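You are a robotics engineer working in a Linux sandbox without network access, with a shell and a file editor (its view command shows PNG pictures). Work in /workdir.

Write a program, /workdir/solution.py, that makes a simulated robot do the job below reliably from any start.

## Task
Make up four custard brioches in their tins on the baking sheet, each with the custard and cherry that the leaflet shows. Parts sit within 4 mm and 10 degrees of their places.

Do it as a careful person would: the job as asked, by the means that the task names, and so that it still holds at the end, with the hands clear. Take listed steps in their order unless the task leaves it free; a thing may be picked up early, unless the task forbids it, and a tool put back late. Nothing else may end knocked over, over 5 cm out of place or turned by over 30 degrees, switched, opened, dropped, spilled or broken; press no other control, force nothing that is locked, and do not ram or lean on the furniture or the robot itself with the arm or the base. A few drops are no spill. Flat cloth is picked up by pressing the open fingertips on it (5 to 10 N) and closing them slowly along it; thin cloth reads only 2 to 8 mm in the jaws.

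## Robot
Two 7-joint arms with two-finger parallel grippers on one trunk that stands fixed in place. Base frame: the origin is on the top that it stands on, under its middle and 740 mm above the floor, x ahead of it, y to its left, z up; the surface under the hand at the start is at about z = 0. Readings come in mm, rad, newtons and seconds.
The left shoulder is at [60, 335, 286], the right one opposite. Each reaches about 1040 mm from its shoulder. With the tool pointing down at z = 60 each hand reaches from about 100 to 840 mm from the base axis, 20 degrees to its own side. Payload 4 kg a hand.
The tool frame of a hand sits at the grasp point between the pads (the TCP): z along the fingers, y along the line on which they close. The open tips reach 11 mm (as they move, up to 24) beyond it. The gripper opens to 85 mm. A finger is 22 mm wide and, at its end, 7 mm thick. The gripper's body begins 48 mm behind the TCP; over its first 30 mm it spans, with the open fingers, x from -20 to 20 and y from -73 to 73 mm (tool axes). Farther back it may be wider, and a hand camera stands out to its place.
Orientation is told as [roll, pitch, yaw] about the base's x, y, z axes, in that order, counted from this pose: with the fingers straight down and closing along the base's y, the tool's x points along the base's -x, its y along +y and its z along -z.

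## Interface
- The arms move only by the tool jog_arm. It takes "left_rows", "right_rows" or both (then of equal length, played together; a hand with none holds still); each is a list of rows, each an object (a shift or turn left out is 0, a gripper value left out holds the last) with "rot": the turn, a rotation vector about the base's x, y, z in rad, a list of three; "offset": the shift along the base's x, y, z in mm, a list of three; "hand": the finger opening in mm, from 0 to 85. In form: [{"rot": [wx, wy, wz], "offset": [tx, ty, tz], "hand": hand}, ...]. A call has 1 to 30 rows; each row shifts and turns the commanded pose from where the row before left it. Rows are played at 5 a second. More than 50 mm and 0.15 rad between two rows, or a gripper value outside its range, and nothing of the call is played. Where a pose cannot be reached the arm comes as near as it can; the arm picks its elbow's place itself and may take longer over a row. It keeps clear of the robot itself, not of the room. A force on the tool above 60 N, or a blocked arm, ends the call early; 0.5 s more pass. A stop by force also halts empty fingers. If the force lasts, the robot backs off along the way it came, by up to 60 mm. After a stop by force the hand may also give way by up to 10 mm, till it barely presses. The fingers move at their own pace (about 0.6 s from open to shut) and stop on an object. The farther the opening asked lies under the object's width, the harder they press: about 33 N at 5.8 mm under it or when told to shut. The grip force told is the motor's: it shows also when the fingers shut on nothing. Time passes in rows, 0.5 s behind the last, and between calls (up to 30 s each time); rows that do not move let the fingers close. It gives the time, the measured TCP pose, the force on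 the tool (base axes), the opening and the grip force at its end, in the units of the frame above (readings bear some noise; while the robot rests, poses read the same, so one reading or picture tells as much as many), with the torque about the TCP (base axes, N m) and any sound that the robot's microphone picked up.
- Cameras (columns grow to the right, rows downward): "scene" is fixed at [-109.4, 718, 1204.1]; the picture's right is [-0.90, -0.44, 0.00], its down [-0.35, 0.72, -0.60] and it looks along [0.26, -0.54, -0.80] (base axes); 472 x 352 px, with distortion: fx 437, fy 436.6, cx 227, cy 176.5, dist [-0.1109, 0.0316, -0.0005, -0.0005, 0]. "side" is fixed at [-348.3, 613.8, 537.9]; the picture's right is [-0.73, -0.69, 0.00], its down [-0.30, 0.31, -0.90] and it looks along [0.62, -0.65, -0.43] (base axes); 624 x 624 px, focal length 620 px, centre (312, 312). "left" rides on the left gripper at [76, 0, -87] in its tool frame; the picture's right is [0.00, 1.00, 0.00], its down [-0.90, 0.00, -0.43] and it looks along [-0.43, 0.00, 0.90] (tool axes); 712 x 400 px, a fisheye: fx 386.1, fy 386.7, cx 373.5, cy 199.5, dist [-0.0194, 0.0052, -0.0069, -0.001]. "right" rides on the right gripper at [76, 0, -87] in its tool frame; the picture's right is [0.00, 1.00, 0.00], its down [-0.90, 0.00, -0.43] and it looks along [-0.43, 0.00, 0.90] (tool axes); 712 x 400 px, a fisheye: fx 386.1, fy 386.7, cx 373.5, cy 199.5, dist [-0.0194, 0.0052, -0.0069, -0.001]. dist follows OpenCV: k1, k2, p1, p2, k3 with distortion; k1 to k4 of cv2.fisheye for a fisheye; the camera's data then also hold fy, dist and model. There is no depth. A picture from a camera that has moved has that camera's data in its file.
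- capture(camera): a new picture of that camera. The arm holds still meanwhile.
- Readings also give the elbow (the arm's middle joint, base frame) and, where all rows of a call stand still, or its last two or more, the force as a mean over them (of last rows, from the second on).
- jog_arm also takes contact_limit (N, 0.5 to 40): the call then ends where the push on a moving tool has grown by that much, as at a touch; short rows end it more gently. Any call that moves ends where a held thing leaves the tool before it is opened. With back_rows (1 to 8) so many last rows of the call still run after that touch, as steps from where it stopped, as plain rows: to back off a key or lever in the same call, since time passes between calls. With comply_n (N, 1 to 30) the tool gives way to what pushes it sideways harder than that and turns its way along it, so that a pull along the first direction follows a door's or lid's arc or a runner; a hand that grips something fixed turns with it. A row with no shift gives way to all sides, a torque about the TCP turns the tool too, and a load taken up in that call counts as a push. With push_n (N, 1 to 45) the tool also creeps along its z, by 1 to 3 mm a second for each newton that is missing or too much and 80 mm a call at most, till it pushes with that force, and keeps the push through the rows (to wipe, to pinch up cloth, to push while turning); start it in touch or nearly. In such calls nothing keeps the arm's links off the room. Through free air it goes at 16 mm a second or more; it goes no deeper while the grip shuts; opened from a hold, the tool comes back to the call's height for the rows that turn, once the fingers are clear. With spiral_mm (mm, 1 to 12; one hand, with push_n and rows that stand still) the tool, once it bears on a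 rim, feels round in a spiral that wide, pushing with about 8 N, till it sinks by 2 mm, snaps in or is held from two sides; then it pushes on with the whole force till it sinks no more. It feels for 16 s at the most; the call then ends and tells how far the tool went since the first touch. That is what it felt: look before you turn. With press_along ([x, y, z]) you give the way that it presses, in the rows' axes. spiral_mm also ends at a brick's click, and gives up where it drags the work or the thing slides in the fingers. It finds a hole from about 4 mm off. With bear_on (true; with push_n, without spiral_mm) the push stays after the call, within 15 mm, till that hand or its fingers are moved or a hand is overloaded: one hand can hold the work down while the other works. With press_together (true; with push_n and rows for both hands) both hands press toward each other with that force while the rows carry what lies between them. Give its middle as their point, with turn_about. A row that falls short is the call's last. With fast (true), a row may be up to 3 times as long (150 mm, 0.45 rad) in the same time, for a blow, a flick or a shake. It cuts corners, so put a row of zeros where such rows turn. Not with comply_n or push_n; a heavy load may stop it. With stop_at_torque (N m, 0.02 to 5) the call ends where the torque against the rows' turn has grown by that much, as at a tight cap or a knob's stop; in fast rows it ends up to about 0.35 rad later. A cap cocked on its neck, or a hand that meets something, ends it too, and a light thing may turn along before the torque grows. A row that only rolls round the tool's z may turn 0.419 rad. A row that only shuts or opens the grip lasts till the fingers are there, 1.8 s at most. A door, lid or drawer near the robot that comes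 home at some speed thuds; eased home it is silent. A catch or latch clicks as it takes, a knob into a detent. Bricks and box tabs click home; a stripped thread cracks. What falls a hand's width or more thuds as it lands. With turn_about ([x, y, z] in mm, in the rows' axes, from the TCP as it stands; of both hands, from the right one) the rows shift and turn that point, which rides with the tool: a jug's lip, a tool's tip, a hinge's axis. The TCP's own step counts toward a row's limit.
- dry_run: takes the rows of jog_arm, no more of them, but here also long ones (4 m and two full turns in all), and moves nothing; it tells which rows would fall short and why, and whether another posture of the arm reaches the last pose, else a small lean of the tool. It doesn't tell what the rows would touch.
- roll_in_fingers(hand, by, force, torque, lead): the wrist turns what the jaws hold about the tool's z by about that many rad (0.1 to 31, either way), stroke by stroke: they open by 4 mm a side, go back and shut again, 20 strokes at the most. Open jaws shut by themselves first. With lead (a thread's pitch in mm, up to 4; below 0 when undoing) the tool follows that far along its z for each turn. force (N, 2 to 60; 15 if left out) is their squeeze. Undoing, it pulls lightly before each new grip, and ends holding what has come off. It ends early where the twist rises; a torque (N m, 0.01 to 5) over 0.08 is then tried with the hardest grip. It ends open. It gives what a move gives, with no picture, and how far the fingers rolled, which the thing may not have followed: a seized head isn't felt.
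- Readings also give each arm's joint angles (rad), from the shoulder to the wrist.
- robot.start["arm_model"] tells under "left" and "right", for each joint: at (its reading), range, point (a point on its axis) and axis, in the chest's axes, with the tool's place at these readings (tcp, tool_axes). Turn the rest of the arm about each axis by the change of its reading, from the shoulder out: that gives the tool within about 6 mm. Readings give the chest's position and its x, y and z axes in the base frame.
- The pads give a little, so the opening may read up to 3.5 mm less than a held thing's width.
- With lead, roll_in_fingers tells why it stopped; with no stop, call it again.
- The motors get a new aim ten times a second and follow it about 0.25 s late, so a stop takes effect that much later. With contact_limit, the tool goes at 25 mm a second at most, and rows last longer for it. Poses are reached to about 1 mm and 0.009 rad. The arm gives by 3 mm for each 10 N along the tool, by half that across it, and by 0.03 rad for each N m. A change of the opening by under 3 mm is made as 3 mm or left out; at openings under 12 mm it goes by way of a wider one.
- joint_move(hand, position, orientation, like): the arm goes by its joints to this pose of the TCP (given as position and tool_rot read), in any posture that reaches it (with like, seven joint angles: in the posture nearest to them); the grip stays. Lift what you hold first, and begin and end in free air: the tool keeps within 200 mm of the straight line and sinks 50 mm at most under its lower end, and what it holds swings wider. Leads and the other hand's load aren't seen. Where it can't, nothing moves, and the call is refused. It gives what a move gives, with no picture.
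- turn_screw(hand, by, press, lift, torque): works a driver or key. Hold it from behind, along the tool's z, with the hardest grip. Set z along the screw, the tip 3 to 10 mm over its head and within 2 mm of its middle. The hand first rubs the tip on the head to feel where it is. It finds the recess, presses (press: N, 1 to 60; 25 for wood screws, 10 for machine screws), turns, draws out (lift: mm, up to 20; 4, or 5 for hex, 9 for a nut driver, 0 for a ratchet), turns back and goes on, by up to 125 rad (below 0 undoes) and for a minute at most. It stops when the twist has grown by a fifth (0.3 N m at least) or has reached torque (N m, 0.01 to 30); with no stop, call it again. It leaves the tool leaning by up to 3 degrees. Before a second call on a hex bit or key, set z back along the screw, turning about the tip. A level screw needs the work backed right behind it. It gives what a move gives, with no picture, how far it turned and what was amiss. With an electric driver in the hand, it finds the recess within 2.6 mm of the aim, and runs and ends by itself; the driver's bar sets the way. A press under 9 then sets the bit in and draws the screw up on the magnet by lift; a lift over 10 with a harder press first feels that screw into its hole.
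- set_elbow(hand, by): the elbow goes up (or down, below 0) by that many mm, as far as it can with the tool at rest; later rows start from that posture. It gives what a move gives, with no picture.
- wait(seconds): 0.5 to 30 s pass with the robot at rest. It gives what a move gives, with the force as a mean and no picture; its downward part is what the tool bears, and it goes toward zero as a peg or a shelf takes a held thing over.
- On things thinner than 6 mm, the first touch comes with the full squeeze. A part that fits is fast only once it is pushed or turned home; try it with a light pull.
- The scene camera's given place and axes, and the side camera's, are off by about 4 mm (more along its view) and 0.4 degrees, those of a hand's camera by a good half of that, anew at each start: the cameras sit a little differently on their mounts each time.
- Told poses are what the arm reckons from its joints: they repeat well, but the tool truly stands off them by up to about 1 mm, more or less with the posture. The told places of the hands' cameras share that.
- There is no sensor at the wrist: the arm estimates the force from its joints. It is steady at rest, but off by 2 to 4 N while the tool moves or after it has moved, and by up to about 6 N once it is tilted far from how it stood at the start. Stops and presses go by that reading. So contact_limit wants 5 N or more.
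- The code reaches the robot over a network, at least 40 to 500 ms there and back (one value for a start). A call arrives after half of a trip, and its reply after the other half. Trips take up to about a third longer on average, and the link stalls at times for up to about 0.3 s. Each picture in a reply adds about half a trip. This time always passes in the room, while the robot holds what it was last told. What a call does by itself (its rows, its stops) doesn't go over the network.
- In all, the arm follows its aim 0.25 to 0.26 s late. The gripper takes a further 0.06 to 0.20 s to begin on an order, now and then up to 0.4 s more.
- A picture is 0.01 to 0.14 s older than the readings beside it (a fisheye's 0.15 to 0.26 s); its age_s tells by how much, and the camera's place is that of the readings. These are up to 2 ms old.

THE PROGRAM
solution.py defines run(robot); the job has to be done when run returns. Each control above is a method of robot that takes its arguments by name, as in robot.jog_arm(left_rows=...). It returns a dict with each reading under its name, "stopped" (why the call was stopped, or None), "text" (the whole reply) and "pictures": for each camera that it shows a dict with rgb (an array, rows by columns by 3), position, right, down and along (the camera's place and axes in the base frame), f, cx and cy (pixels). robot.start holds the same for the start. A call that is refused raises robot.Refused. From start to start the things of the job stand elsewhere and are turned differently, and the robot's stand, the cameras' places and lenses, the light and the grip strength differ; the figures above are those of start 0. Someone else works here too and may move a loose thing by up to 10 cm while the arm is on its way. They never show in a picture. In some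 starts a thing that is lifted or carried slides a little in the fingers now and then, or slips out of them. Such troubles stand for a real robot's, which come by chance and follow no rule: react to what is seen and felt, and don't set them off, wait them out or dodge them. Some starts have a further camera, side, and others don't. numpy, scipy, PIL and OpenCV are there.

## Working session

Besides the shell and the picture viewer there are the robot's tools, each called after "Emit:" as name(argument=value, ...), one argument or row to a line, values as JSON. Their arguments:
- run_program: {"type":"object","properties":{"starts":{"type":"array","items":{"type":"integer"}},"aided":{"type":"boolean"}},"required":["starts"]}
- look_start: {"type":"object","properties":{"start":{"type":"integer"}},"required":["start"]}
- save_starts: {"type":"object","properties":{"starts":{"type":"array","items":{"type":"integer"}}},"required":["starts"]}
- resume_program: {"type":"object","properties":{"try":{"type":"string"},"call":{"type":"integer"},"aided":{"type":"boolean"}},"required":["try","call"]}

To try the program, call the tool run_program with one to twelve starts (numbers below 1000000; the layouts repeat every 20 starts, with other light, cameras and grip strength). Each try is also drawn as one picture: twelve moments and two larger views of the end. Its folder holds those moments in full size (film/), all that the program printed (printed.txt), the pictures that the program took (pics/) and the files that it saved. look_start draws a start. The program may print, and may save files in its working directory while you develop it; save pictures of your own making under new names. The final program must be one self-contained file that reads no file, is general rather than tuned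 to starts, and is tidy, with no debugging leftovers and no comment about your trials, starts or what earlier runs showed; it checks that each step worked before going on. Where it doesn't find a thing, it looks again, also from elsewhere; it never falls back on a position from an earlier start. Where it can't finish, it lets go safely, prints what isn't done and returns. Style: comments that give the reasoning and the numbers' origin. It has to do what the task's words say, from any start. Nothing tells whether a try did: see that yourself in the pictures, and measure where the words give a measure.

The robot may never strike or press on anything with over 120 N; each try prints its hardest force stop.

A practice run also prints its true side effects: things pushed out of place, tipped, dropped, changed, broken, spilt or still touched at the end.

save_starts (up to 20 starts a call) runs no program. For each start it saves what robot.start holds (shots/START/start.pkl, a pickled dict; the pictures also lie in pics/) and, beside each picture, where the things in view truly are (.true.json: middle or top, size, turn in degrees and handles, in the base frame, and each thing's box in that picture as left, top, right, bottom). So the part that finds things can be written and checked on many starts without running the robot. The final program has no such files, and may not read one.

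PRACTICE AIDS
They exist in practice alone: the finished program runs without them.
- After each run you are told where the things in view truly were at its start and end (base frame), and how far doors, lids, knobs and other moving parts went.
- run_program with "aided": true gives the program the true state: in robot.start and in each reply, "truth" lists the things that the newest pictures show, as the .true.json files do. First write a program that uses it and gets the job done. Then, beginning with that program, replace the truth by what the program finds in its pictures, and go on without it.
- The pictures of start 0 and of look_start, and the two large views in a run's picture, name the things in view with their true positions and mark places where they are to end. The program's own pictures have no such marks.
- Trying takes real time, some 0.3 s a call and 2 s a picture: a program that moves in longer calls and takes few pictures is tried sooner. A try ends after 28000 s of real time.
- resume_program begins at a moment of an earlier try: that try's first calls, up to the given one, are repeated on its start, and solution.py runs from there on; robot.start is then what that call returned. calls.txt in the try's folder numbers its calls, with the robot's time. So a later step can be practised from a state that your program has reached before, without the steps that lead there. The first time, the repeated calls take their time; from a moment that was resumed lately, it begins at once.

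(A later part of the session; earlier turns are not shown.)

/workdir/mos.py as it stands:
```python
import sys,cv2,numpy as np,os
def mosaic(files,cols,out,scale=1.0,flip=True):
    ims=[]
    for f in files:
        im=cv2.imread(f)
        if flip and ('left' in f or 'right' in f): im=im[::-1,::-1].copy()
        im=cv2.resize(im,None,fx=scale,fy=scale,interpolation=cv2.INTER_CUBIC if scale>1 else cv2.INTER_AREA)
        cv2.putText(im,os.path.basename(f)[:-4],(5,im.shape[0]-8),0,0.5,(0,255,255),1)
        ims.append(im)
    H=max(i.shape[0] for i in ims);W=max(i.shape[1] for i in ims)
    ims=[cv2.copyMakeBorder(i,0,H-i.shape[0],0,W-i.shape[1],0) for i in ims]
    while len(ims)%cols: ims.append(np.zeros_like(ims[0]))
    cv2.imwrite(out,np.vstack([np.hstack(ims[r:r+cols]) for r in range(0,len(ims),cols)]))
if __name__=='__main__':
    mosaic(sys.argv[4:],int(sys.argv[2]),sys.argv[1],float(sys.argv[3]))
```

View /workdir/m0.png

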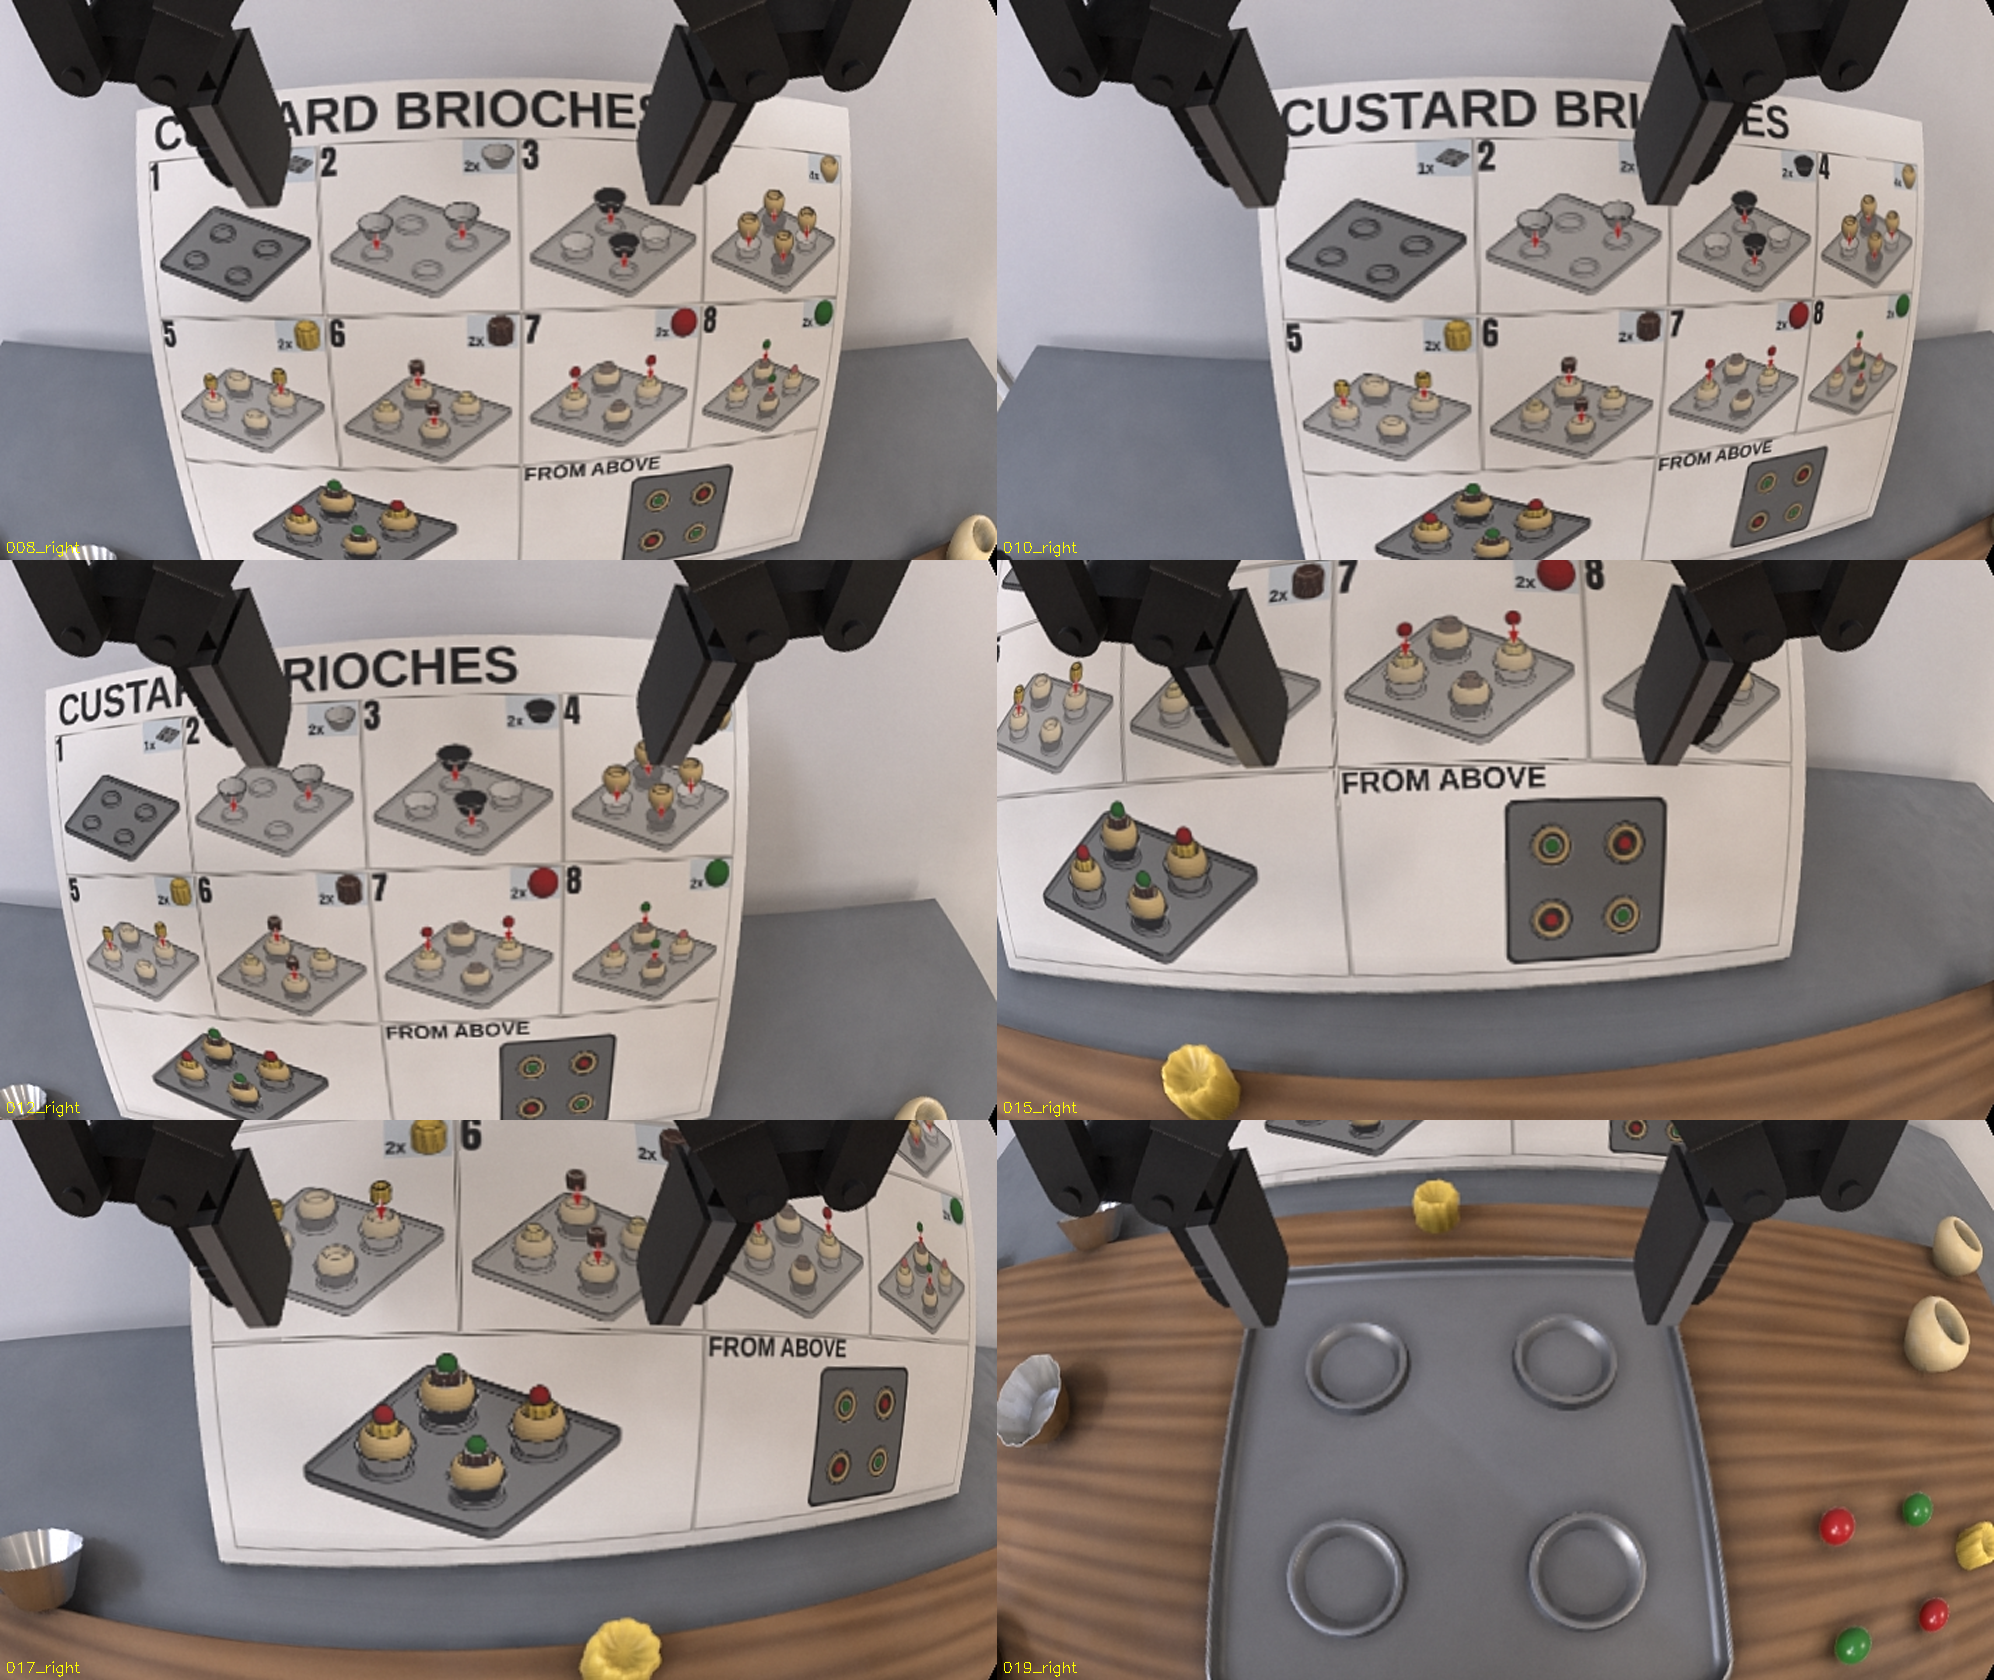

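View /workdir/m1.png

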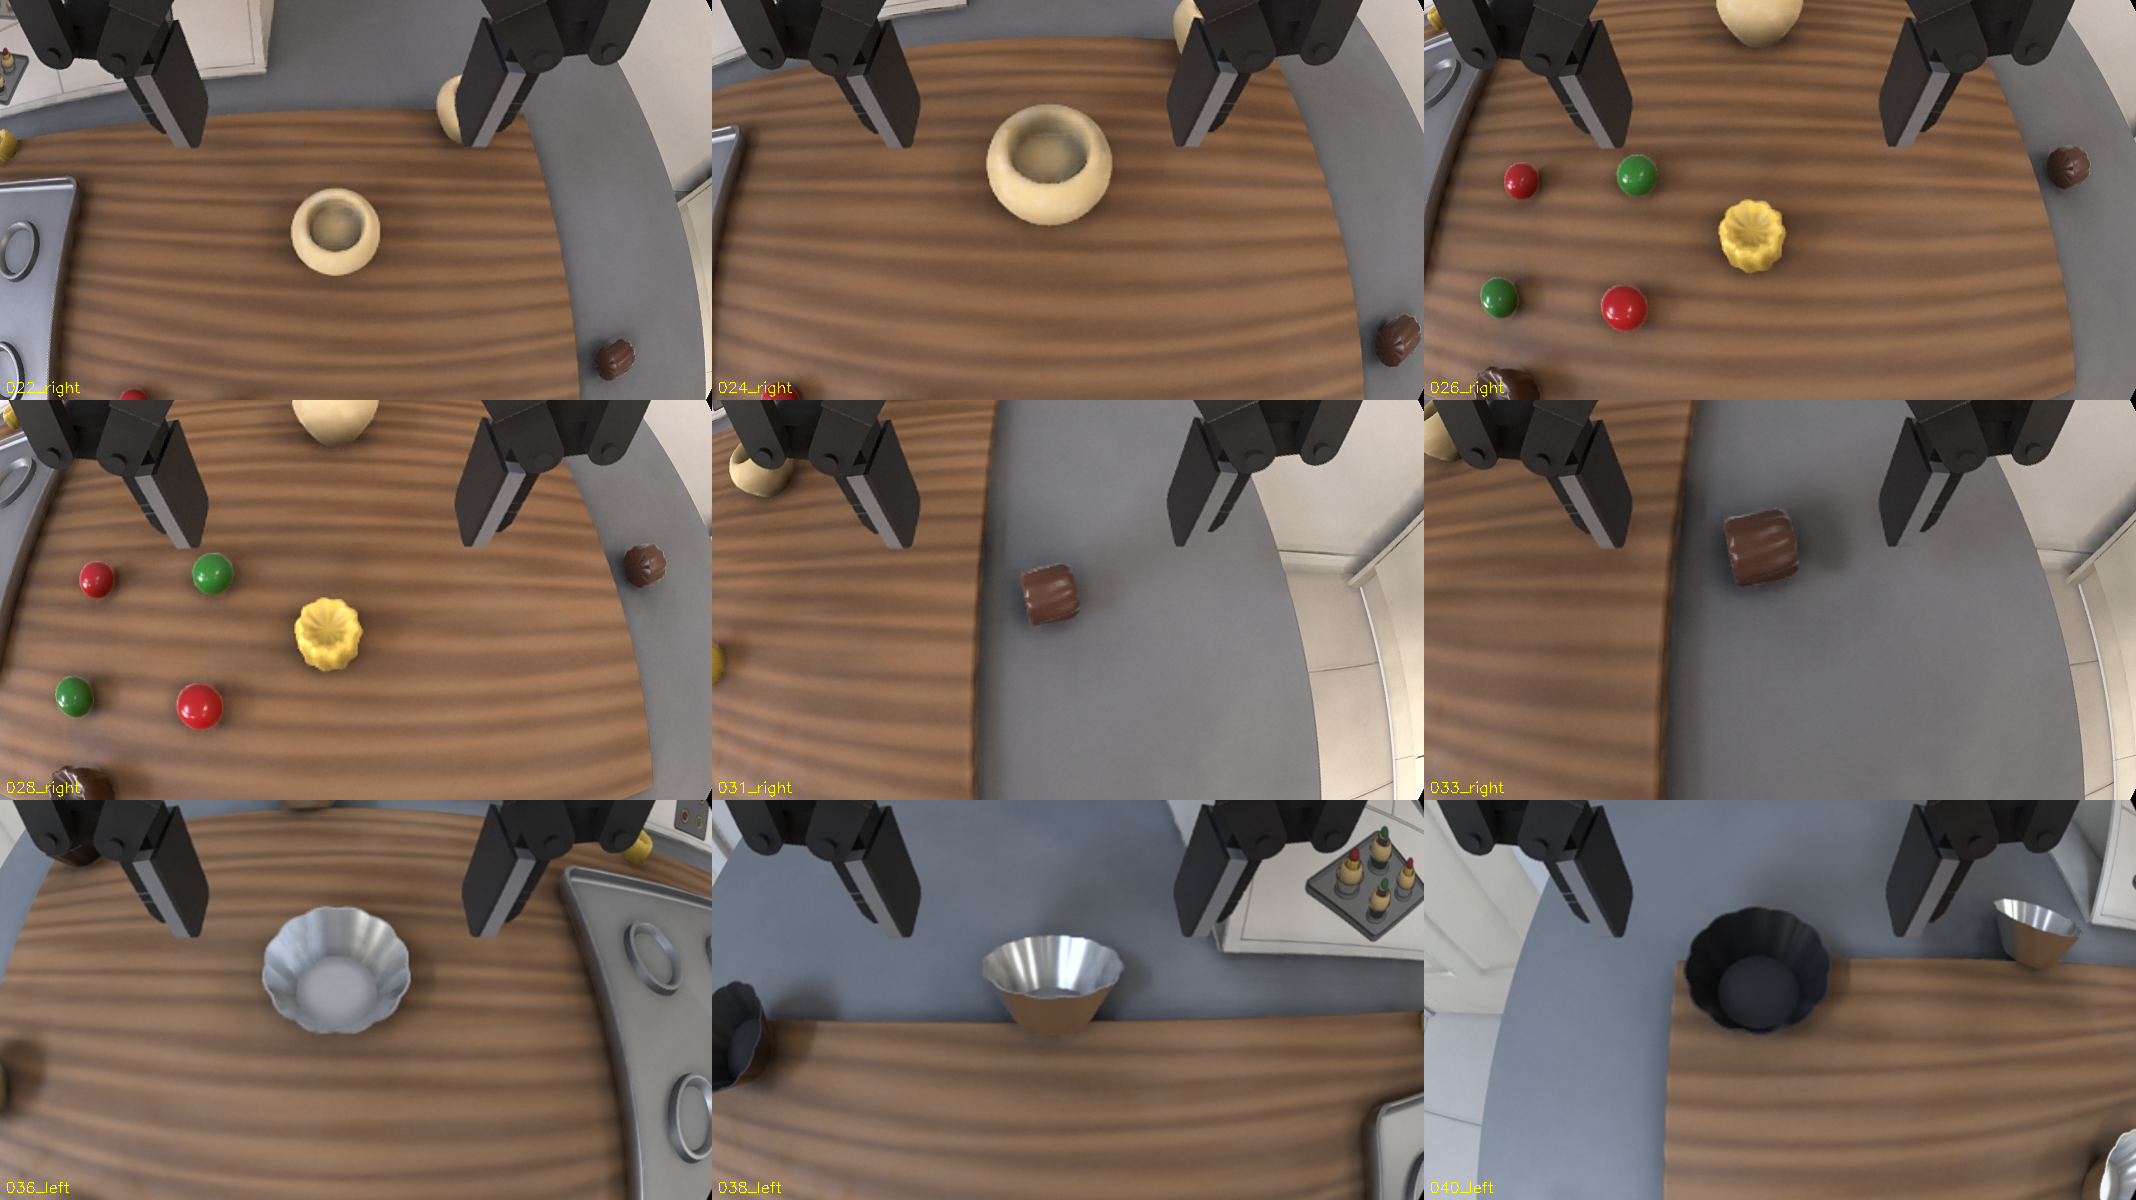

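```bash
cd /workdir; grep -A17 '== start 10 ' tab.txt | cut -c1-100
cat > solution.py <<'E'
import numpy as np, pickle
from scipy.spatial.transform import Rotation as Rot
R0=np.diag([-1.,1,-1])
def run(robot):
    S={'r':robot.start}
    def pose(h):
        r=S['r']; return np.array(r[h+'_position']), Rot.from_euler('xyz',r[h+'_tool_rot']).as_matrix()@R0
    def rows_to(h,p,rpy,step=45):
        p0,Ra=pose(h); Rb=Rot.from_euler('xyz',rpy).as_matrix()@R0
        w=Rot.from_matrix(Rb@Ra.T).as_rotvec(); d=np.array(p)-p0
        n=int(max(1,np.ceil(np.linalg.norm(d)/step),np.ceil(np.linalg.norm(w)/0.14)))
        return [{'rot':list(w/n),'offset':list(d/n)} for _ in range(n)]
    def jog(h,rows,tag='',**k):
        S['r']=r=robot.jog_arm(**{h+'_rows':rows},**k)
        print(tag,r[h+'_position'],r[h+'_tool_rot'],r['stopped'],r['time_s'],'w',r[h+'_grip_width'],'f',r[h+'_grip_force'],r[h+'_wrist_force'])
        return r
    def go(h,p,rpy,hand=None,step=45):
        rows=rows_to(h,p,rpy,step)
        if hand is not None: rows[0]['hand']=hand
        return jog(h,rows,f'go {p}')
    h='right'
    for p,y in (([163,-326,30],0),([163,-326,30],1.57),([163,-326,30],-1.57),([116,-15,30],0),([116,-15,30],1.5),([245,-368,40],0.8)):
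        for hh in ('right','left'):
            r=robot.dry_run(**{hh+'_rows':rows_to(hh,p,[0,0,y],200)}); print(hh,p,y,{k:v for k,v in r.items() if k not in('truth',)})
    go(h,[379,-370,150],[0,0,0])
    for i in range(2): jog(h,[{}],'zero')
    for i in range(4): go(h,[379,-370,150],[0,0,0])
    for i in range(4): jog(h,[{'offset':[0.5,0,0]}],'+.5x')
    for i in range(4): jog(h,[{'offset':[0,0,-5]}],'-5z')
    for i in range(3): jog(h,[{'offset':[0,0,-5]},{},{},{}],'-5z settle')
    go(h,[379,-370,54],[0,0,0],hand=70,step=20);go(h,[379,-370,54],[0,0,0])
    for w in (50,49,48,47,46):
        jog(h,[{'hand':58},{}],'open'); jog(h,[{'hand':w},{},{}],f'dough {w}')
    robot.capture(camera=h)
    jog(h,[{'hand':70},{}],'open')
    go(h,[379,-370,120],[0,0,0]); robot.capture(camera=h)
    go(h,[470,-464,120],[0,0,0]); go(h,[470,-464,54],[0,0,0],step=20)
    jog(h,[{'hand':0},{},{}],'dough shut');robot.capture(camera=h); jog(h,[{'hand':70},{}],'open'); go(h,[470,-464,120],[0,0,0]);robot.capture(camera=h)
    go(h,[465,-53,120],[0,0,0],hand=45); go(h,[465,-53,45],[0,0,0],step=20)
    for w in (27,26,25,24,23,0):
        jog(h,[{'hand':35},{}],'open'); jog(h,[{'hand':w},{},{}],f'custard {w}')
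    robot.capture(camera=h);jog(h,[{'hand':45},{}],'open');go(h,[465,-53,120],[0,0,0])
    go(h,[273,-250,120],[0,0,0],hand=35); go(h,[273,-250,41],[0,0,0],step=20)
    for w in (20,19,18,17,16,0):
        jog(h,[{'hand':28},{}],'open'); jog(h,[{'hand':w},{},{}],f'cherry {w}')
    robot.capture(camera=h);jog(h,[{'hand':35},{}],'open');go(h,[273,-250,150],[0,0,0])
    h='left'
    go(h,[337,177,120],[0,0,0]); go(h,[337,177,45],[0,0,0],step=20)
    for w in (59,58,57,56,55,54,0):
        jog(h,[{'hand':68},{}],'open'); jog(h,[{'hand':w},{},{}],f'tin {w}')
    robot.capture(camera=h);r=jog(h,[{'hand':85},{}],'open');go(h,[337,177,150],[0,0,0]);robot.capture(camera=h)
    print(r['text']); print(list(r))
E
```

```text
== start 10 ['scene', 'right', 'left', 'side'] [460.0, -2.8, 359.7] [464.9, -607.2, 250.2] [0.0, 0.0
    black fluted tin [205.0, 72.0, 25.0] [58.0, 58.0, 25.0] 90.0 0 [12.0, 37.0]
    black fluted tin [456.0, 129.0, 25.0] [58.0, 58.0, 25.0] -53.0 0 [12.0, 37.0]
    green candied cherry [240.0, -330.0, 21.0] [19.0, 19.0, 17.0] -90.0 0 [12.0, 29.0]
    hollowed dough ball [196.0, 197.0, 32.0] [49.0, 49.0, 40.0] -134.0 0 [12.0, 52.0]
    hollowed dough ball [236.0, -542.0, 32.0] [49.0, 49.0, 40.0] 50.0 0 [12.0, 52.0]
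    hollowed dough ball [352.0, 241.0, 32.0] [49.0, 49.0, 40.0] -171.0 0 [12.0, 52.0]
    hollowed dough ball [440.0, -458.0, 32.0] [49.0, 49.0, 40.0] 8.0 0 [12.0, 52.0]
    red candied cherry [240.0, -395.0, 21.0] [19.0, 19.0, 17.0] -90.0 0 [12.0, 29.0]
    red candied cherry [300.0, -330.0, 21.0] [19.0, 19.0, 17.0] -90.0 0 [12.0, 29.0]
    ringed baking sheet [345.0, -150.0, 19.0] [220.0, 220.0, 13.0] -90.0 0 [12.0, 25.0]
    set chocolate custard [317.0, -479.0, 23.0] [26.0, 26.0, 22.0] -124.0 0 [12.0, 34.0]
    set chocolate custard [500.0, -436.0, 23.0] [26.0, 26.0, 22.0] -23.0 0 [12.0, 34.0]
    set vanilla custard [231.0, -462.0, 23.0] [26.0, 26.0, 22.0] -62.0 0 [12.0, 34.0]
    set vanilla custard [469.0, -311.0, 23.0] [26.0, 26.0, 22.0] 125.0 0 [12.0, 34.0]
    silver fluted tin [353.0, 16.0, 25.0] [58.0, 58.0, 25.0] -107.0 0 [12.0, 37.0]
    silver fluted tin [503.0, 242.0, 25.0] [58.0, 58.0, 25.0] 134.0 0 [12.0, 37.0]
== start 11 ['scene', 'right', 'left', 'side'] [542.3, -36.7, 326.7] [382.1, -520.9, 313.9] [0.0, 0.
```

Emit:
run_program(
  starts=[4],
)

```text
start 4: the program ran to its end; ended at 127 s after 107 calls; force stops 0; side effects: bb cherry0 broken; bb ball3 broken; picture: runs/004_start4/film.png
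truly, at the start (base frame, mm): ringed baking sheet middle [314.0, -69.0, 19.0], turned -89.0 degrees; silver fluted tin middle [337.0, 177.0, 25.0], turned -165.0 degrees; hollowed dough ball middle [199.0, 308.0, 32.0], turned 55.0 degrees; set vanilla custard middle [465.0, -53.0, 23.0], turned -153.0 degrees; red candied cherry middle [273.0, -250.0, 21.0], turned -89.0 degrees; silver fluted tin middle [484.0, 199.0, 20.0], turned 85.0 degrees; hollowed dough ball middle [275.0, 365.0, 32.0], turned -74.0 degrees; set vanilla custard middle [245.0, -368.0, 23.0], turned -24.0 degrees; red candied cherry middle [215.0, -316.0, 21.0], turned -89.0 degrees; black fluted tin middle [185.0, 201.0, 25.0], turned -108.0 degrees; hollowed dough ball middle [379.0, -370.0, 32.0], turned 89.0 degrees; set chocolate custard middle [288.0, -562.0, 13.0], turned -167.0 degrees; green candied cherry middle [213.0, -251.0, 21.0], turned -89.0 degrees; black fluted tin middle [450.0, 355.0, 25.0], turned 65.0 degrees; hollowed dough ball middle [470.0, -464.0, 32.0], turned 39.0 degrees; set chocolate custard middle [170.0, -262.0, 23.0], turned 125.0 degrees
truly, at the end (base frame, mm): ringed baking sheet middle [314.0, -69.0, 19.0], turned -89.0 degrees; silver fluted tin middle [337.0, 178.0, 25.0], turned -165.0 degrees; hollowed dough ball middle [199.0, 308.0, 32.0], turned 55.0 degrees; set vanilla custard middle [458.0, -15.0, 25.0], turned -167.0 degrees; red candied cherry middle [273.0, -250.0, 21.0], turned -89.0 degrees; silver fluted tin middle [484.0, 199.0, 20.0], turned 84.0 degrees; hollowed dough ball middle [275.0, 365.0, 32.0], turned -74.0 degrees; set vanilla custard middle [245.0, -368.0, 23.0], turned -24.0 degrees; red candied cherry middle [215.0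, -316.0, 21.0], turned -89.0 degrees; black fluted tin middle [185.0, 201.0, 25.0], turned -108.0 degrees; hollowed dough ball middle [379.0, -369.0, 32.0], turned 89.0 degrees; set chocolate custard middle [288.0, -562.0, 13.0], turned -167.0 degrees; green candied cherry middle [213.0, -251.0, 21.0], turned -89.0 degrees; black fluted tin middle [450.0, 356.0, 25.0], turned 65.0 degrees; hollowed dough ball middle [470.0, -463.0, 32.0], turned 41.0 degrees; set chocolate custard middle [170.0, -262.0, 23.0], turned 125.0 degrees
.4, -0.3]
tin 58 [337.0, 177.2, 45.5] [0.002, 0.0, 0.002] None 108.8 w 58.4 f 0.0 [1.0, -0.5, -0.3]
open [337.0, 177.2, 45.5] [0.002, 0.0, 0.002] None 110.1 w 68.4 f 0.2 [1.0, -0.5, -0.3]
tin 57 [337.0, 177.2, 45.5] [0.002, 0.0, 0.002] None 111.6 w 57.2 f 0.2 [0.9, -0.5, -0.4]
open [337.0, 177.2, 45.5] [0.002, 0.0, 0.002] None 112.8 w 68.4 f 0.0 [1.0, -0.5, -0.3]
tin 56 [337.0, 177.2, 45.5] [0.002, 0.0, 0.002] None 114.5 w 56.4 f 0.1 [1.0, -0.5, -0.4]
open [337.0, 177.2, 45.5] [0.002, 0.0, 0.002] None 116.0 w 68.4 f 0.1 [1.0, -0.4, -0.4]
tin 55 [337.0, 177.2, 45.5] [0.002, 0.0, 0.002] None 117.5 w 56.0 f 1.2 [1.1, -0.4, -0.3]
open [337.0, 177.2, 45.5] [0.002, 0.0, 0.002] None 119.0 w 68.8 f 0.0 [1.0, -0.5, -0.4]
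tin 54 [337.0, 177.2, 45.6] [0.002, 0.0, 0.002] None 120.5 w 55.6 f 18.1 [0.9, -0.4, 0.1]
open [337.0, 177.2, 45.5] [0.002, 0.0, 0.002] None 121.8 w 68.0 f 0.1 [1.1, -0.3, -0.3]
tin 0 [337.0, 177.2, 45.6] [0.002, 0.0, 0.002] None 123.8 w 55.6 f 27.6 [1.1, -0.3, -0.1]
open [337.0, 177.2, 45.6] [0.002, 0.0, 0.002] None 125.5 w 85.2 f 0.1 [1.1, -0.4, -0.3]
go [337, 177, 150] [337.3, 176.8, 149.8] [-0.002, 0.0, 0.003] None 127.0 w 85.2 f 0.1 [1.3, 1.9, -1.1]
time_s: 125.5
left_position: [337.0, 177.2, 45.6]
left_tool_rot: [0.002, 0.0, 0.002]
left_wrist_force: [1.1, -0.4, -0.3]
left_mean force: [1.11, -0.36, -0.25]
left_wrist_torque: [-0.11, 0.19, 0.13]
left_grip_width: 85.2
left_grip_force: 0.1
left_joint angles: [0.257, 0.552, -0.325, 2.264, 0.459, 0.387, 2.175]
left_elbow: [272.9, 280.0, 644.9]
right_position: [272.8, -250.4, 150.2]
right_tool_rot: [0.002, 0.002, 0.002]
right_wrist_force: [-0.3, -0.3, 0.4]
right_mean force: [-0.21, -0.25, 0.45]
right_wrist_torque: [0.03, -0.07, -0.03]
right_grip_width: 35.2
right_grip_force: 0.2
right_joint angles: [-0.752, 0.3, -1.302, 2.367, 0.431, 0.744, 2.279]
right_elbow: [140.1, -418.0, 690.0]
left joints allow a turn about the tool's z of: [1.745, -6.283]
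chest position: [0.1, 0.0, 285.9]
chest axes: [[1.0, 0.0, 0.0], [0.0, 1.0, 0.0], [0.0, 0.0, 1.0]]
['stopped', 'text', 'time_s', 'left_position', 'left_tool_rot', 'left_wrist_force', 'left_mean force', 'left_wrist_torque', 'left_grip_width', 'left_grip_force', 'left_joint angles', 'left_elbow', 'right_position', 'right_tool_rot', 'right_wrist_force', 'right_mean force', 'right_wrist_torque', 'right_grip_width', 'right_grip_force', 'right_joint angles', 'right_elbow', "left joints allow a turn about the tool's z of", 'chest position', 'chest axes', 'pictures']
```

```bash
cd /workdir; grep -v '^open' runs/004_start4/printed.txt | cut -c1-420 | head -68; P=runs/004_start4/pics; python3 mos.py m0.png 3 0.9 $(ls $P/*.png | grep -v /000)
```

```text
right [163, -326, 30] 0 {'stopped': None, 'text': 'right hand would fall short: row 2 (row 2: joint 4 at its end (1 is at the shoulder); short by 125.0 mm and 0.0 rad; no clear posture reaches the last pose from here; it does with the tool turned by [-0.367, 0.367, 0.0] rad about the base axes)', 'right hand would fall short': 'row 2 (row 2: joint 4 at its end (1 is at the shoulder); short by 125.0 mm and 0.0 rad; no
left [163, -326, 30] 0 {'stopped': None, 'text': "left hand would fall short: row 4 (row 4: the arm would meet the robot's body; short by 66.0 mm and 0.0 rad; no clear posture reaches the last pose from here; it does with the tool turned by [-0.367, 0.367, 0.0] rad about the base axes)", 'left hand would fall short': "row 4 (row 4: the arm would meet the robot's body; short by 66.0 mm and 0.0 rad; no clear posture re
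right [163, -326, 30] 1.57 {'stopped': None, 'text': 'right hand would fall short: row 9, 10, 11, 12 (row 9: joint 4 at its end (1 is at the shoulder); short by 32.0 mm and 0.122 rad; no clear posture reaches the last pose from here)', 'right hand would fall short': 'row 9, 10, 11, 12 (row 9: joint 4 at its end (1 is at the shoulder); short by 32.0 mm and 0.122 rad; no clear posture reaches the last pose from here)',
left [163, -326, 30] 1.57 {'stopped': None, 'text': "left hand would fall short: row 12 (row 12: the arm would meet the robot's body; short by 41.0 mm and 0.105 rad; no clear posture reaches the last pose from here)", 'left hand would fall short': "row 12 (row 12: the arm would meet the robot's body; short by 41.0 mm and 0.105 rad; no clear posture reaches the last pose from here)", 'pictures': {}}
right [163, -326, 30] -1.57 {'stopped': None, 'text': 'right hand would fall short: row 9, 10, 11, 12 (row 9: joint 4 at its end (1 is at the shoulder); short by 30.0 mm and 0.122 rad; no clear posture reaches the last pose from here)', 'right hand would fall short': 'row 9, 10, 11, 12 (row 9: joint 4 at its end (1 is at the shoulder); short by 30.0 mm and 0.122 rad; no clear posture reaches the last pose from here)'
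left [163, -326, 30] -1.57 {'stopped': None, 'text': "left hand would fall short: row 12 (row 12: the arm would meet the robot's body; short by 48.0 mm and 0.122 rad; no clear posture reaches the last pose from here)", 'left hand would fall short': "row 12 (row 12: the arm would meet the robot's body; short by 48.0 mm and 0.122 rad; no clear posture reaches the last pose from here)", 'pictures': {}}
right [116, -15, 30] 0 {'stopped': None, 'text': 'every row is in reach', 'every row is in reach': '', 'pictures': {}}
left [116, -15, 30] 0 {'stopped': None, 'text': 'every row is in reach', 'every row is in reach': '', 'pictures': {}}
right [116, -15, 30] 1.5 {'stopped': None, 'text': 'every row is in reach', 'every row is in reach': '', 'pictures': {}}
left [116, -15, 30] 1.5 {'stopped': None, 'text': 'every row is in reach', 'every row is in reach': '', 'pictures': {}}
right [245, -368, 40] 0.8 {'stopped': None, 'text': 'right hand would fall short: row 6 (row 6: joint 4 at its end (1 is at the shoulder); short by 53.0 mm and 0.122 rad; no clear posture reaches the last pose from here; it does with the tool turned by [-0.192, 0.175, 0.0] rad about the base axes)', 'right hand would fall short': 'row 6 (row 6: joint 4 at its end (1 is at the shoulder); short by 53.0 mm and 0.122 rad
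left [245, -368, 40] 0.8 {'stopped': None, 'text': 'left hand would fall short: row 4, 5, 6 (row 4: the arm would meet the other arm; short by 63.0 mm and 0.087 rad; another posture of the arm reaches the last pose)', 'left hand would fall short': 'row 4, 5, 6 (row 4: the arm would meet the other arm; short by 63.0 mm and 0.087 rad; another posture of the arm reaches the last pose)', 'pictures': {}}
go [379, -370, 150] [378.2, -369.8, 149.8] [0.0, -0.001, 0.002] None 4.1 w 85.2 f 0.1 [0.2, 1.0, 1.4]
zero [378.5, -369.5, 150.2] [-0.003, -0.003, 0.002] None 5.0 w 85.2 f 0.0 [0.3, 1.0, 1.5]
zero [378.5, -369.5, 150.2] [-0.003, -0.001, 0.002] None 5.9 w 85.2 f 0.1 [0.2, 0.9, 1.5]
go [379, -370, 150] [379.1, -370.6, 150.1] [0.003, -0.002, -0.004] None 6.8 w 85.2 f 0.1 [-0.5, 0.9, 1.6]
go [379, -370, 150] [379.1, -370.7, 150.2] [0.001, -0.002, -0.004] None 7.6 w 85.2 f 0.2 [-0.2, 0.7, 1.7]
go [379, -370, 150] [379.1, -369.7, 149.3] [0.002, 0.007, 0.005] None 8.5 w 85.2 f 0.0 [0.3, 0.0, 1.8]
go [379, -370, 150] [378.8, -369.5, 150.5] [-0.007, -0.004, 0.005] None 9.4 w 85.2 f 0.1 [0.4, 0.0, 1.4]
+.5x [378.9, -369.5, 150.6] [-0.007, -0.004, 0.005] None 10.3 w 85.2 f 0.0 [0.5, -0.1, 1.3]
+.5x [380.2, -369.4, 150.3] [-0.007, -0.004, 0.005] None 11.2 w 85.2 f 0.0 [0.1, 0.0, 1.5]
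+.5x [380.1, -369.4, 150.2] [-0.007, -0.004, 0.005] None 12.1 w 85.2 f 0.1 [0.0, 0.2, 1.5]
+.5x [381.0, -369.2, 150.3] [-0.007, -0.004, 0.005] None 13.0 w 85.2 f 0.1 [-0.3, -0.3, 1.4]
-5z [380.0, -369.7, 144.8] [-0.005, -0.004, 0.005] None 13.9 w 85.2 f 0.1 [-0.1, 0.1, 1.8]
-5z [381.5, -369.6, 140.4] [-0.007, -0.003, 0.007] None 14.8 w 85.2 f 0.1 [-0.2, 0.3, 1.8]
-5z [381.0, -369.9, 134.9] [-0.005, -0.004, 0.005] None 15.6 w 85.2 f 0.0 [0.6, 0.0, 2.2]
-5z [381.2, -369.9, 130.5] [-0.005, -0.004, 0.005] None 16.5 w 85.2 f 0.1 [0.2, -0.1, 3.0]
-5z settle [380.7, -369.4, 125.8] [-0.007, -0.004, 0.005] None 18.0 w 85.2 f 0.0 [0.2, -0.8, 1.8]
-5z settle [381.2, -369.5, 120.4] [-0.005, -0.004, 0.005] None 19.5 w 85.2 f 0.1 [0.1, -0.2, 2.0]
-5z settle [381.3, -370.0, 115.6] [-0.005, -0.004, 0.005] None 21.0 w 85.2 f 0.0 [-0.5, 0.4, 2.1]
go [379, -370, 54] [378.3, -369.3, 53.2] [0.003, 0.0, -0.003] None 22.5 w 69.9 f 0.1 [0.5, -0.6, 2.0]
go [379, -370, 54] [379.5, -370.5, 54.7] [0.003, -0.002, -0.003] None 23.4 w 69.9 f 0.1 [0.0, 0.2, 0.5]
dough 50 [379.5, -370.4, 54.7] [-0.005, -0.002, -0.004] None 26.2 w 50.4 f 0.1 [0.3, -0.1, 0.6]
dough 49 [379.6, -370.5, 54.7] [-0.005, -0.002, -0.003] None 29.0 w 49.1 f 0.8 [0.7, -0.5, 1.0]
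dough 48 [379.5, -370.5, 54.7] [0.004, -0.002, -0.004] None 31.9 w 48.4 f 0.3 [1.0, 0.0, 1.1]
dough 47 [379.5, -370.4, 54.5] [0.004, -0.002, -0.002] stopped in row 3 (right hand): the held thing left the tool; the commanded pose is now the measured one 35.0 w 47.2 f 0.1 [1.2, 0.1, 0.6]
dough 46 [379.5, -370.3, 54.3] [0.004, -0.002, -0.002] stopped in row 3 (right hand): the held thing left the tool; the commanded pose is now the measured one 38.0 w 46.8 f 1.2 [0.9, 0.3, 0.3]
go [379, -370, 120] [379.1, -369.3, 120.6] [-0.002, 0.0, -0.002] None 40.8 w 70.9 f 0.1 [1.5, -0.8, 1.3]
go [470, -464, 120] [469.7, -465.4, 119.5] [0.0, 0.005, -0.002] None 42.5 w 70.9 f 0.1 [0.9, 0.3, 1.8]
go [470, -464, 54] [470.2, -463.1, 53.9] [0.0, -0.004, 0.007] None 44.0 w 70.9 f 0.0 [-0.2, 0.1, 1.5]
dough shut [470.3, -462.5, 55.3] [0.005, -0.002, 0.002] None 45.6 w 33.5 f 24.1 [-1.2, 0.5, 4.0]
go [470, -464, 120] [469.2, -464.5, 120.8] [-0.004, -0.002, 0.003] None 48.4 w 70.5 f 0.1 [0.9, -0.9, 1.0]
go [465, -53, 120] [466.4, -53.6, 119.5] [-0.002, 0.0, 0.001] None 52.2 w 45.6 f 0.1 [1.5, 0.2, 1.4]
go [465, -53, 45] [467.3, -51.1, 50.8] [0.014, -0.004, -0.005] None 53.7 w 47.2 f 2.0 [2.8, 0.4, 10.9]
custard 27 [466.1, -53.3, 46.1] [0.003, -0.004, -0.007] None 56.8 w 29.2 f 0.0 [2.2, -1.4, 4.6]
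custard 26 [466.6, -53.9, 47.1] [0.004, -0.002, -0.005] None 60.1 w 26.8 f 0.0 [0.9, -1.4, 3.4]
custard 25 [466.3, -52.5, 46.0] [0.005, 0.0, -0.005] None 63.6 w 25.2 f 0.1 [1.0, -0.1, 1.6]
custard 24 [466.3, -52.6, 45.7] [0.005, 0.0, -0.005] None 66.4 w 24.4 f 0.1 [0.9, -0.2, 1.6]
custard 23 [466.3, -52.6, 45.6] [0.005, 0.0, -0.005] None 69.3 w 23.1 f 0.1 [0.8, -0.3, 1.6]
custard 0 [466.3, -52.6, 45.6] [0.005, 0.0, -0.005] None 72.3 w 0.0 f 20.9 [0.9, -0.2, 1.5]
go [465, -53, 120] [463.3, -52.5, 119.7] [-0.004, -0.002, -0.003] None 75.2 w 44.9 f 0.0 [0.1, 0.3, 1.1]
go [273, -250, 120] [272.4, -249.8, 119.2] [0.005, -0.002, 0.004] None 77.3 w 34.8 f 0.0 [1.1, 0.7, -0.2]
go [273, -250, 41] [273.0, -250.3, 40.5] [-0.003, 0.007, 0.002] None 78.9 w 34.8 f 0.1 [1.3, 0.4, 1.5]
cherry 20 [274.1, -250.0, 40.6] [-0.003, 0.007, 0.002] None 81.7 w 19.6 f 0.1 [0.9, 0.2, 1.0]
cherry 19 [274.1, -250.0, 40.6] [-0.003, 0.007, 0.002] None 84.5 w 18.9 f 0.4 [0.9, 0.2, 1.0]
cherry 18 [274.1, -250.0, 40.6] [-0.003, 0.007, 0.002] None 87.2 w 18.5 f 1.7 [0.9, 0.1, 1.0]
cherry 17 [274.1, -250.1, 40.6] [-0.003, 0.007, 0.002] stopped in row 3 (right hand): the held thing left the tool; the commanded pose is now the measured one 90.7 w 16.8 f 0.0 [1.0, 0.1, 1.0]
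cherry 16 [274.1, -250.1, 40.6] [-0.003, 0.007, 0.002] None 93.7 w 16.0 f 0.4 [1.0, 0.1, 1.0]
cherry 0 [274.1, -250.1, 40.6] [-0.003, 0.007, 0.002] None 96.7 w 11.6 f 27.7 [0.9, 0.2, 1.4]
go [273, -250, 150] [272.8, -250.3, 150.4] [0.0, 0.0, 0.003] None 99.9 w 35.2 f 0.0 [-0.1, -0.3, 0.3]
go [337, 177, 120] [336.7, 176.7, 119.9] [0.002, 0.0, -0.006] None 101.6 w 85.2 f 0.0 [0.2, -0.5, -0.5]
go [337, 177, 45] [336.8, 177.2, 45.3] [0.002, 0.002, 0.002] None 103.1 w 85.2 f 0.1 [0.8, -0.1, -1.3]
tin 59 [337.0, 177.2, 45.5] [0.002, 0.0, 0.002] None 105.8 w 59.1 f 0.1 [1.0, -0.5, -0.4]
tin 58 [337.0, 177.2, 45.5] [0.002, 0.0, 0.002] None 108.8 w 58.4 f 0.0 [1.0, -0.5, -0.3]
tin 57 [337.0, 177.2, 45.5] [0.002, 0.0, 0.002] None 111.6 w 57.2 f 0.2 [0.9, -0.5, -0.4]
tin 56 [337.0, 177.2, 45.5] [0.002, 0.0, 0.002] None 114.5 w 56.4 f 0.1 [1.0, -0.5, -0.4]
tin 55 [337.0, 177.2, 45.5] [0.002, 0.0, 0.002] None 117.5 w 56.0 f 1.2 [1.1, -0.4, -0.3]
tin 54 [337.0, 177.2, 45.6] [0.002, 0.0, 0.002] None 120.5 w 55.6 f 18.1 [0.9, -0.4, 0.1]
```

View /workdir/m0.png

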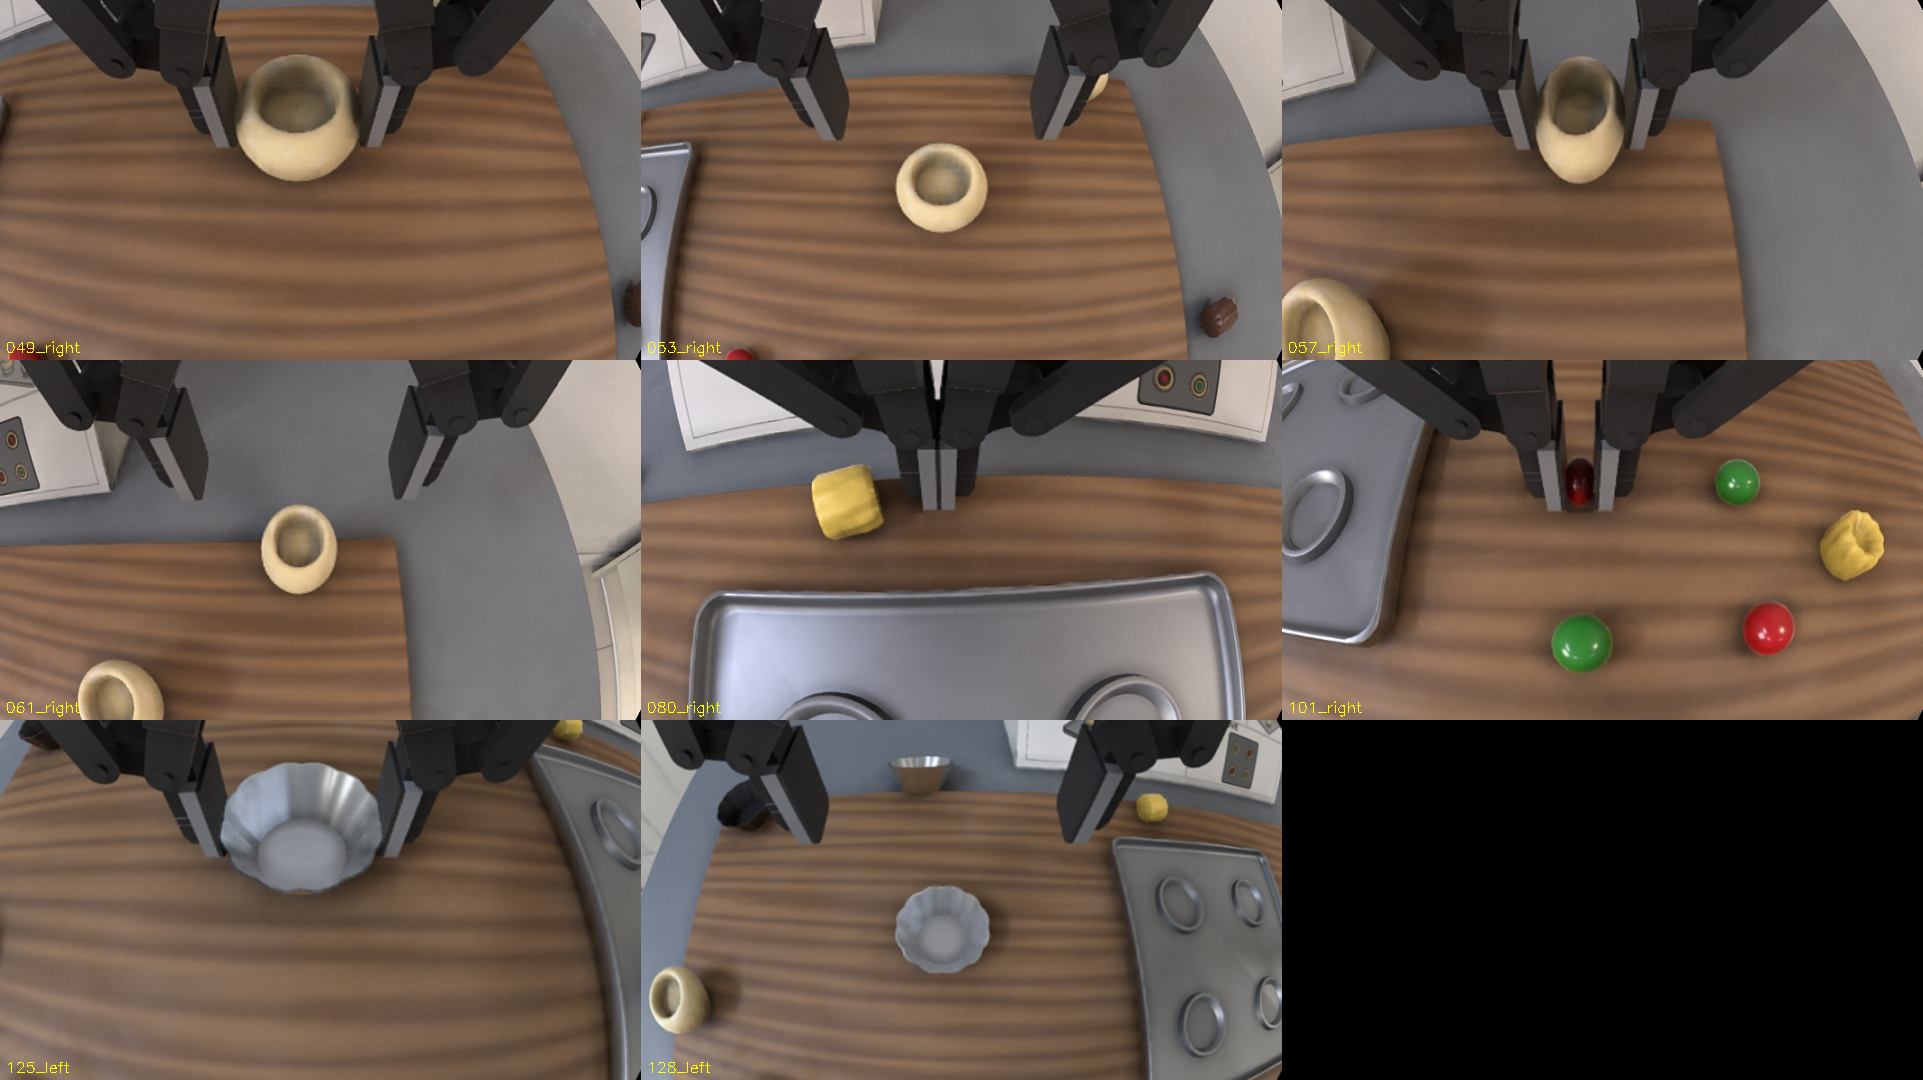

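```bash
cd /workdir
python3 -c "
import pickle,cv2,numpy as np
from scipy.spatial.transform import Rotation as Rot
R0=np.diag([-1.,1,-1])
ims=[]
for s in range(20):
    d=pickle.load(open(f'shots/{s}/start.pkl','rb'))
    for h in ('left','right'):
        p=d['pictures'][h]; R=Rot.from_euler('xyz',d[h+'_tool_rot']).as_matrix()@R0
        if s<3: print(s,h,np.round(R.T@(p['position']-d[h+'_position']),1),np.round(R.T@p['along'],4),np.round(R.T@p['right'],4),d[h+'_grip_width'])
def crop(f):
    im=cv2.imread(f)[::-1,::-1]
    return cv2.resize(np.hstack([im[:170,100:240],im[:170,440:580]]),None,fx=3.4,fy=3.4,interpolation=cv2.INTER_CUBIC)
a=[crop(f) for f in ['runs/003_start4/pics/024_right.png','runs/003_start4/pics/038_left.png','shots/8/pics/000_right.png','shots/1/pics/000_right.png']]
m=np.vstack([np.hstack(a[:2]),np.hstack(a[2:])]); cv2.imwrite('m0.png',(255*(m/255.)**0.7).astype('uint8'))
"
```

```text
0 left [ 75.7   0.3 -87.6] [-4.325e-01  7.000e-04  9.016e-01] [ 1.3e-03  1.0e+00 -1.0e-04] 85.0
0 right [ 77.4   0.2 -86.2] [-4.323e-01 -5.000e-04  9.018e-01] [8.e-04 1.e+00 9.e-04] 85.0
1 left [ 75.4   0.4 -87.6] [-4.312e-01 -3.000e-04  9.023e-01] [7.e-04 1.e+00 8.e-04] 85.1
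1 right [ 76.2   0.9 -86.7] [-4.301e-01 -7.000e-04  9.029e-01] [6.e-04 1.e+00 1.e-03] 85.1
2 left [ 76.   -0.1 -87.5] [-4.314e-01  3.000e-04  9.021e-01] [-6.e-04  1.e+00 -6.e-04] 85.1
2 right [ 75.7  -0.  -86. ] [-0.4312  0.0013  0.9023] [-1.0e-04  1.0e+00 -1.5e-03] 85.1
```

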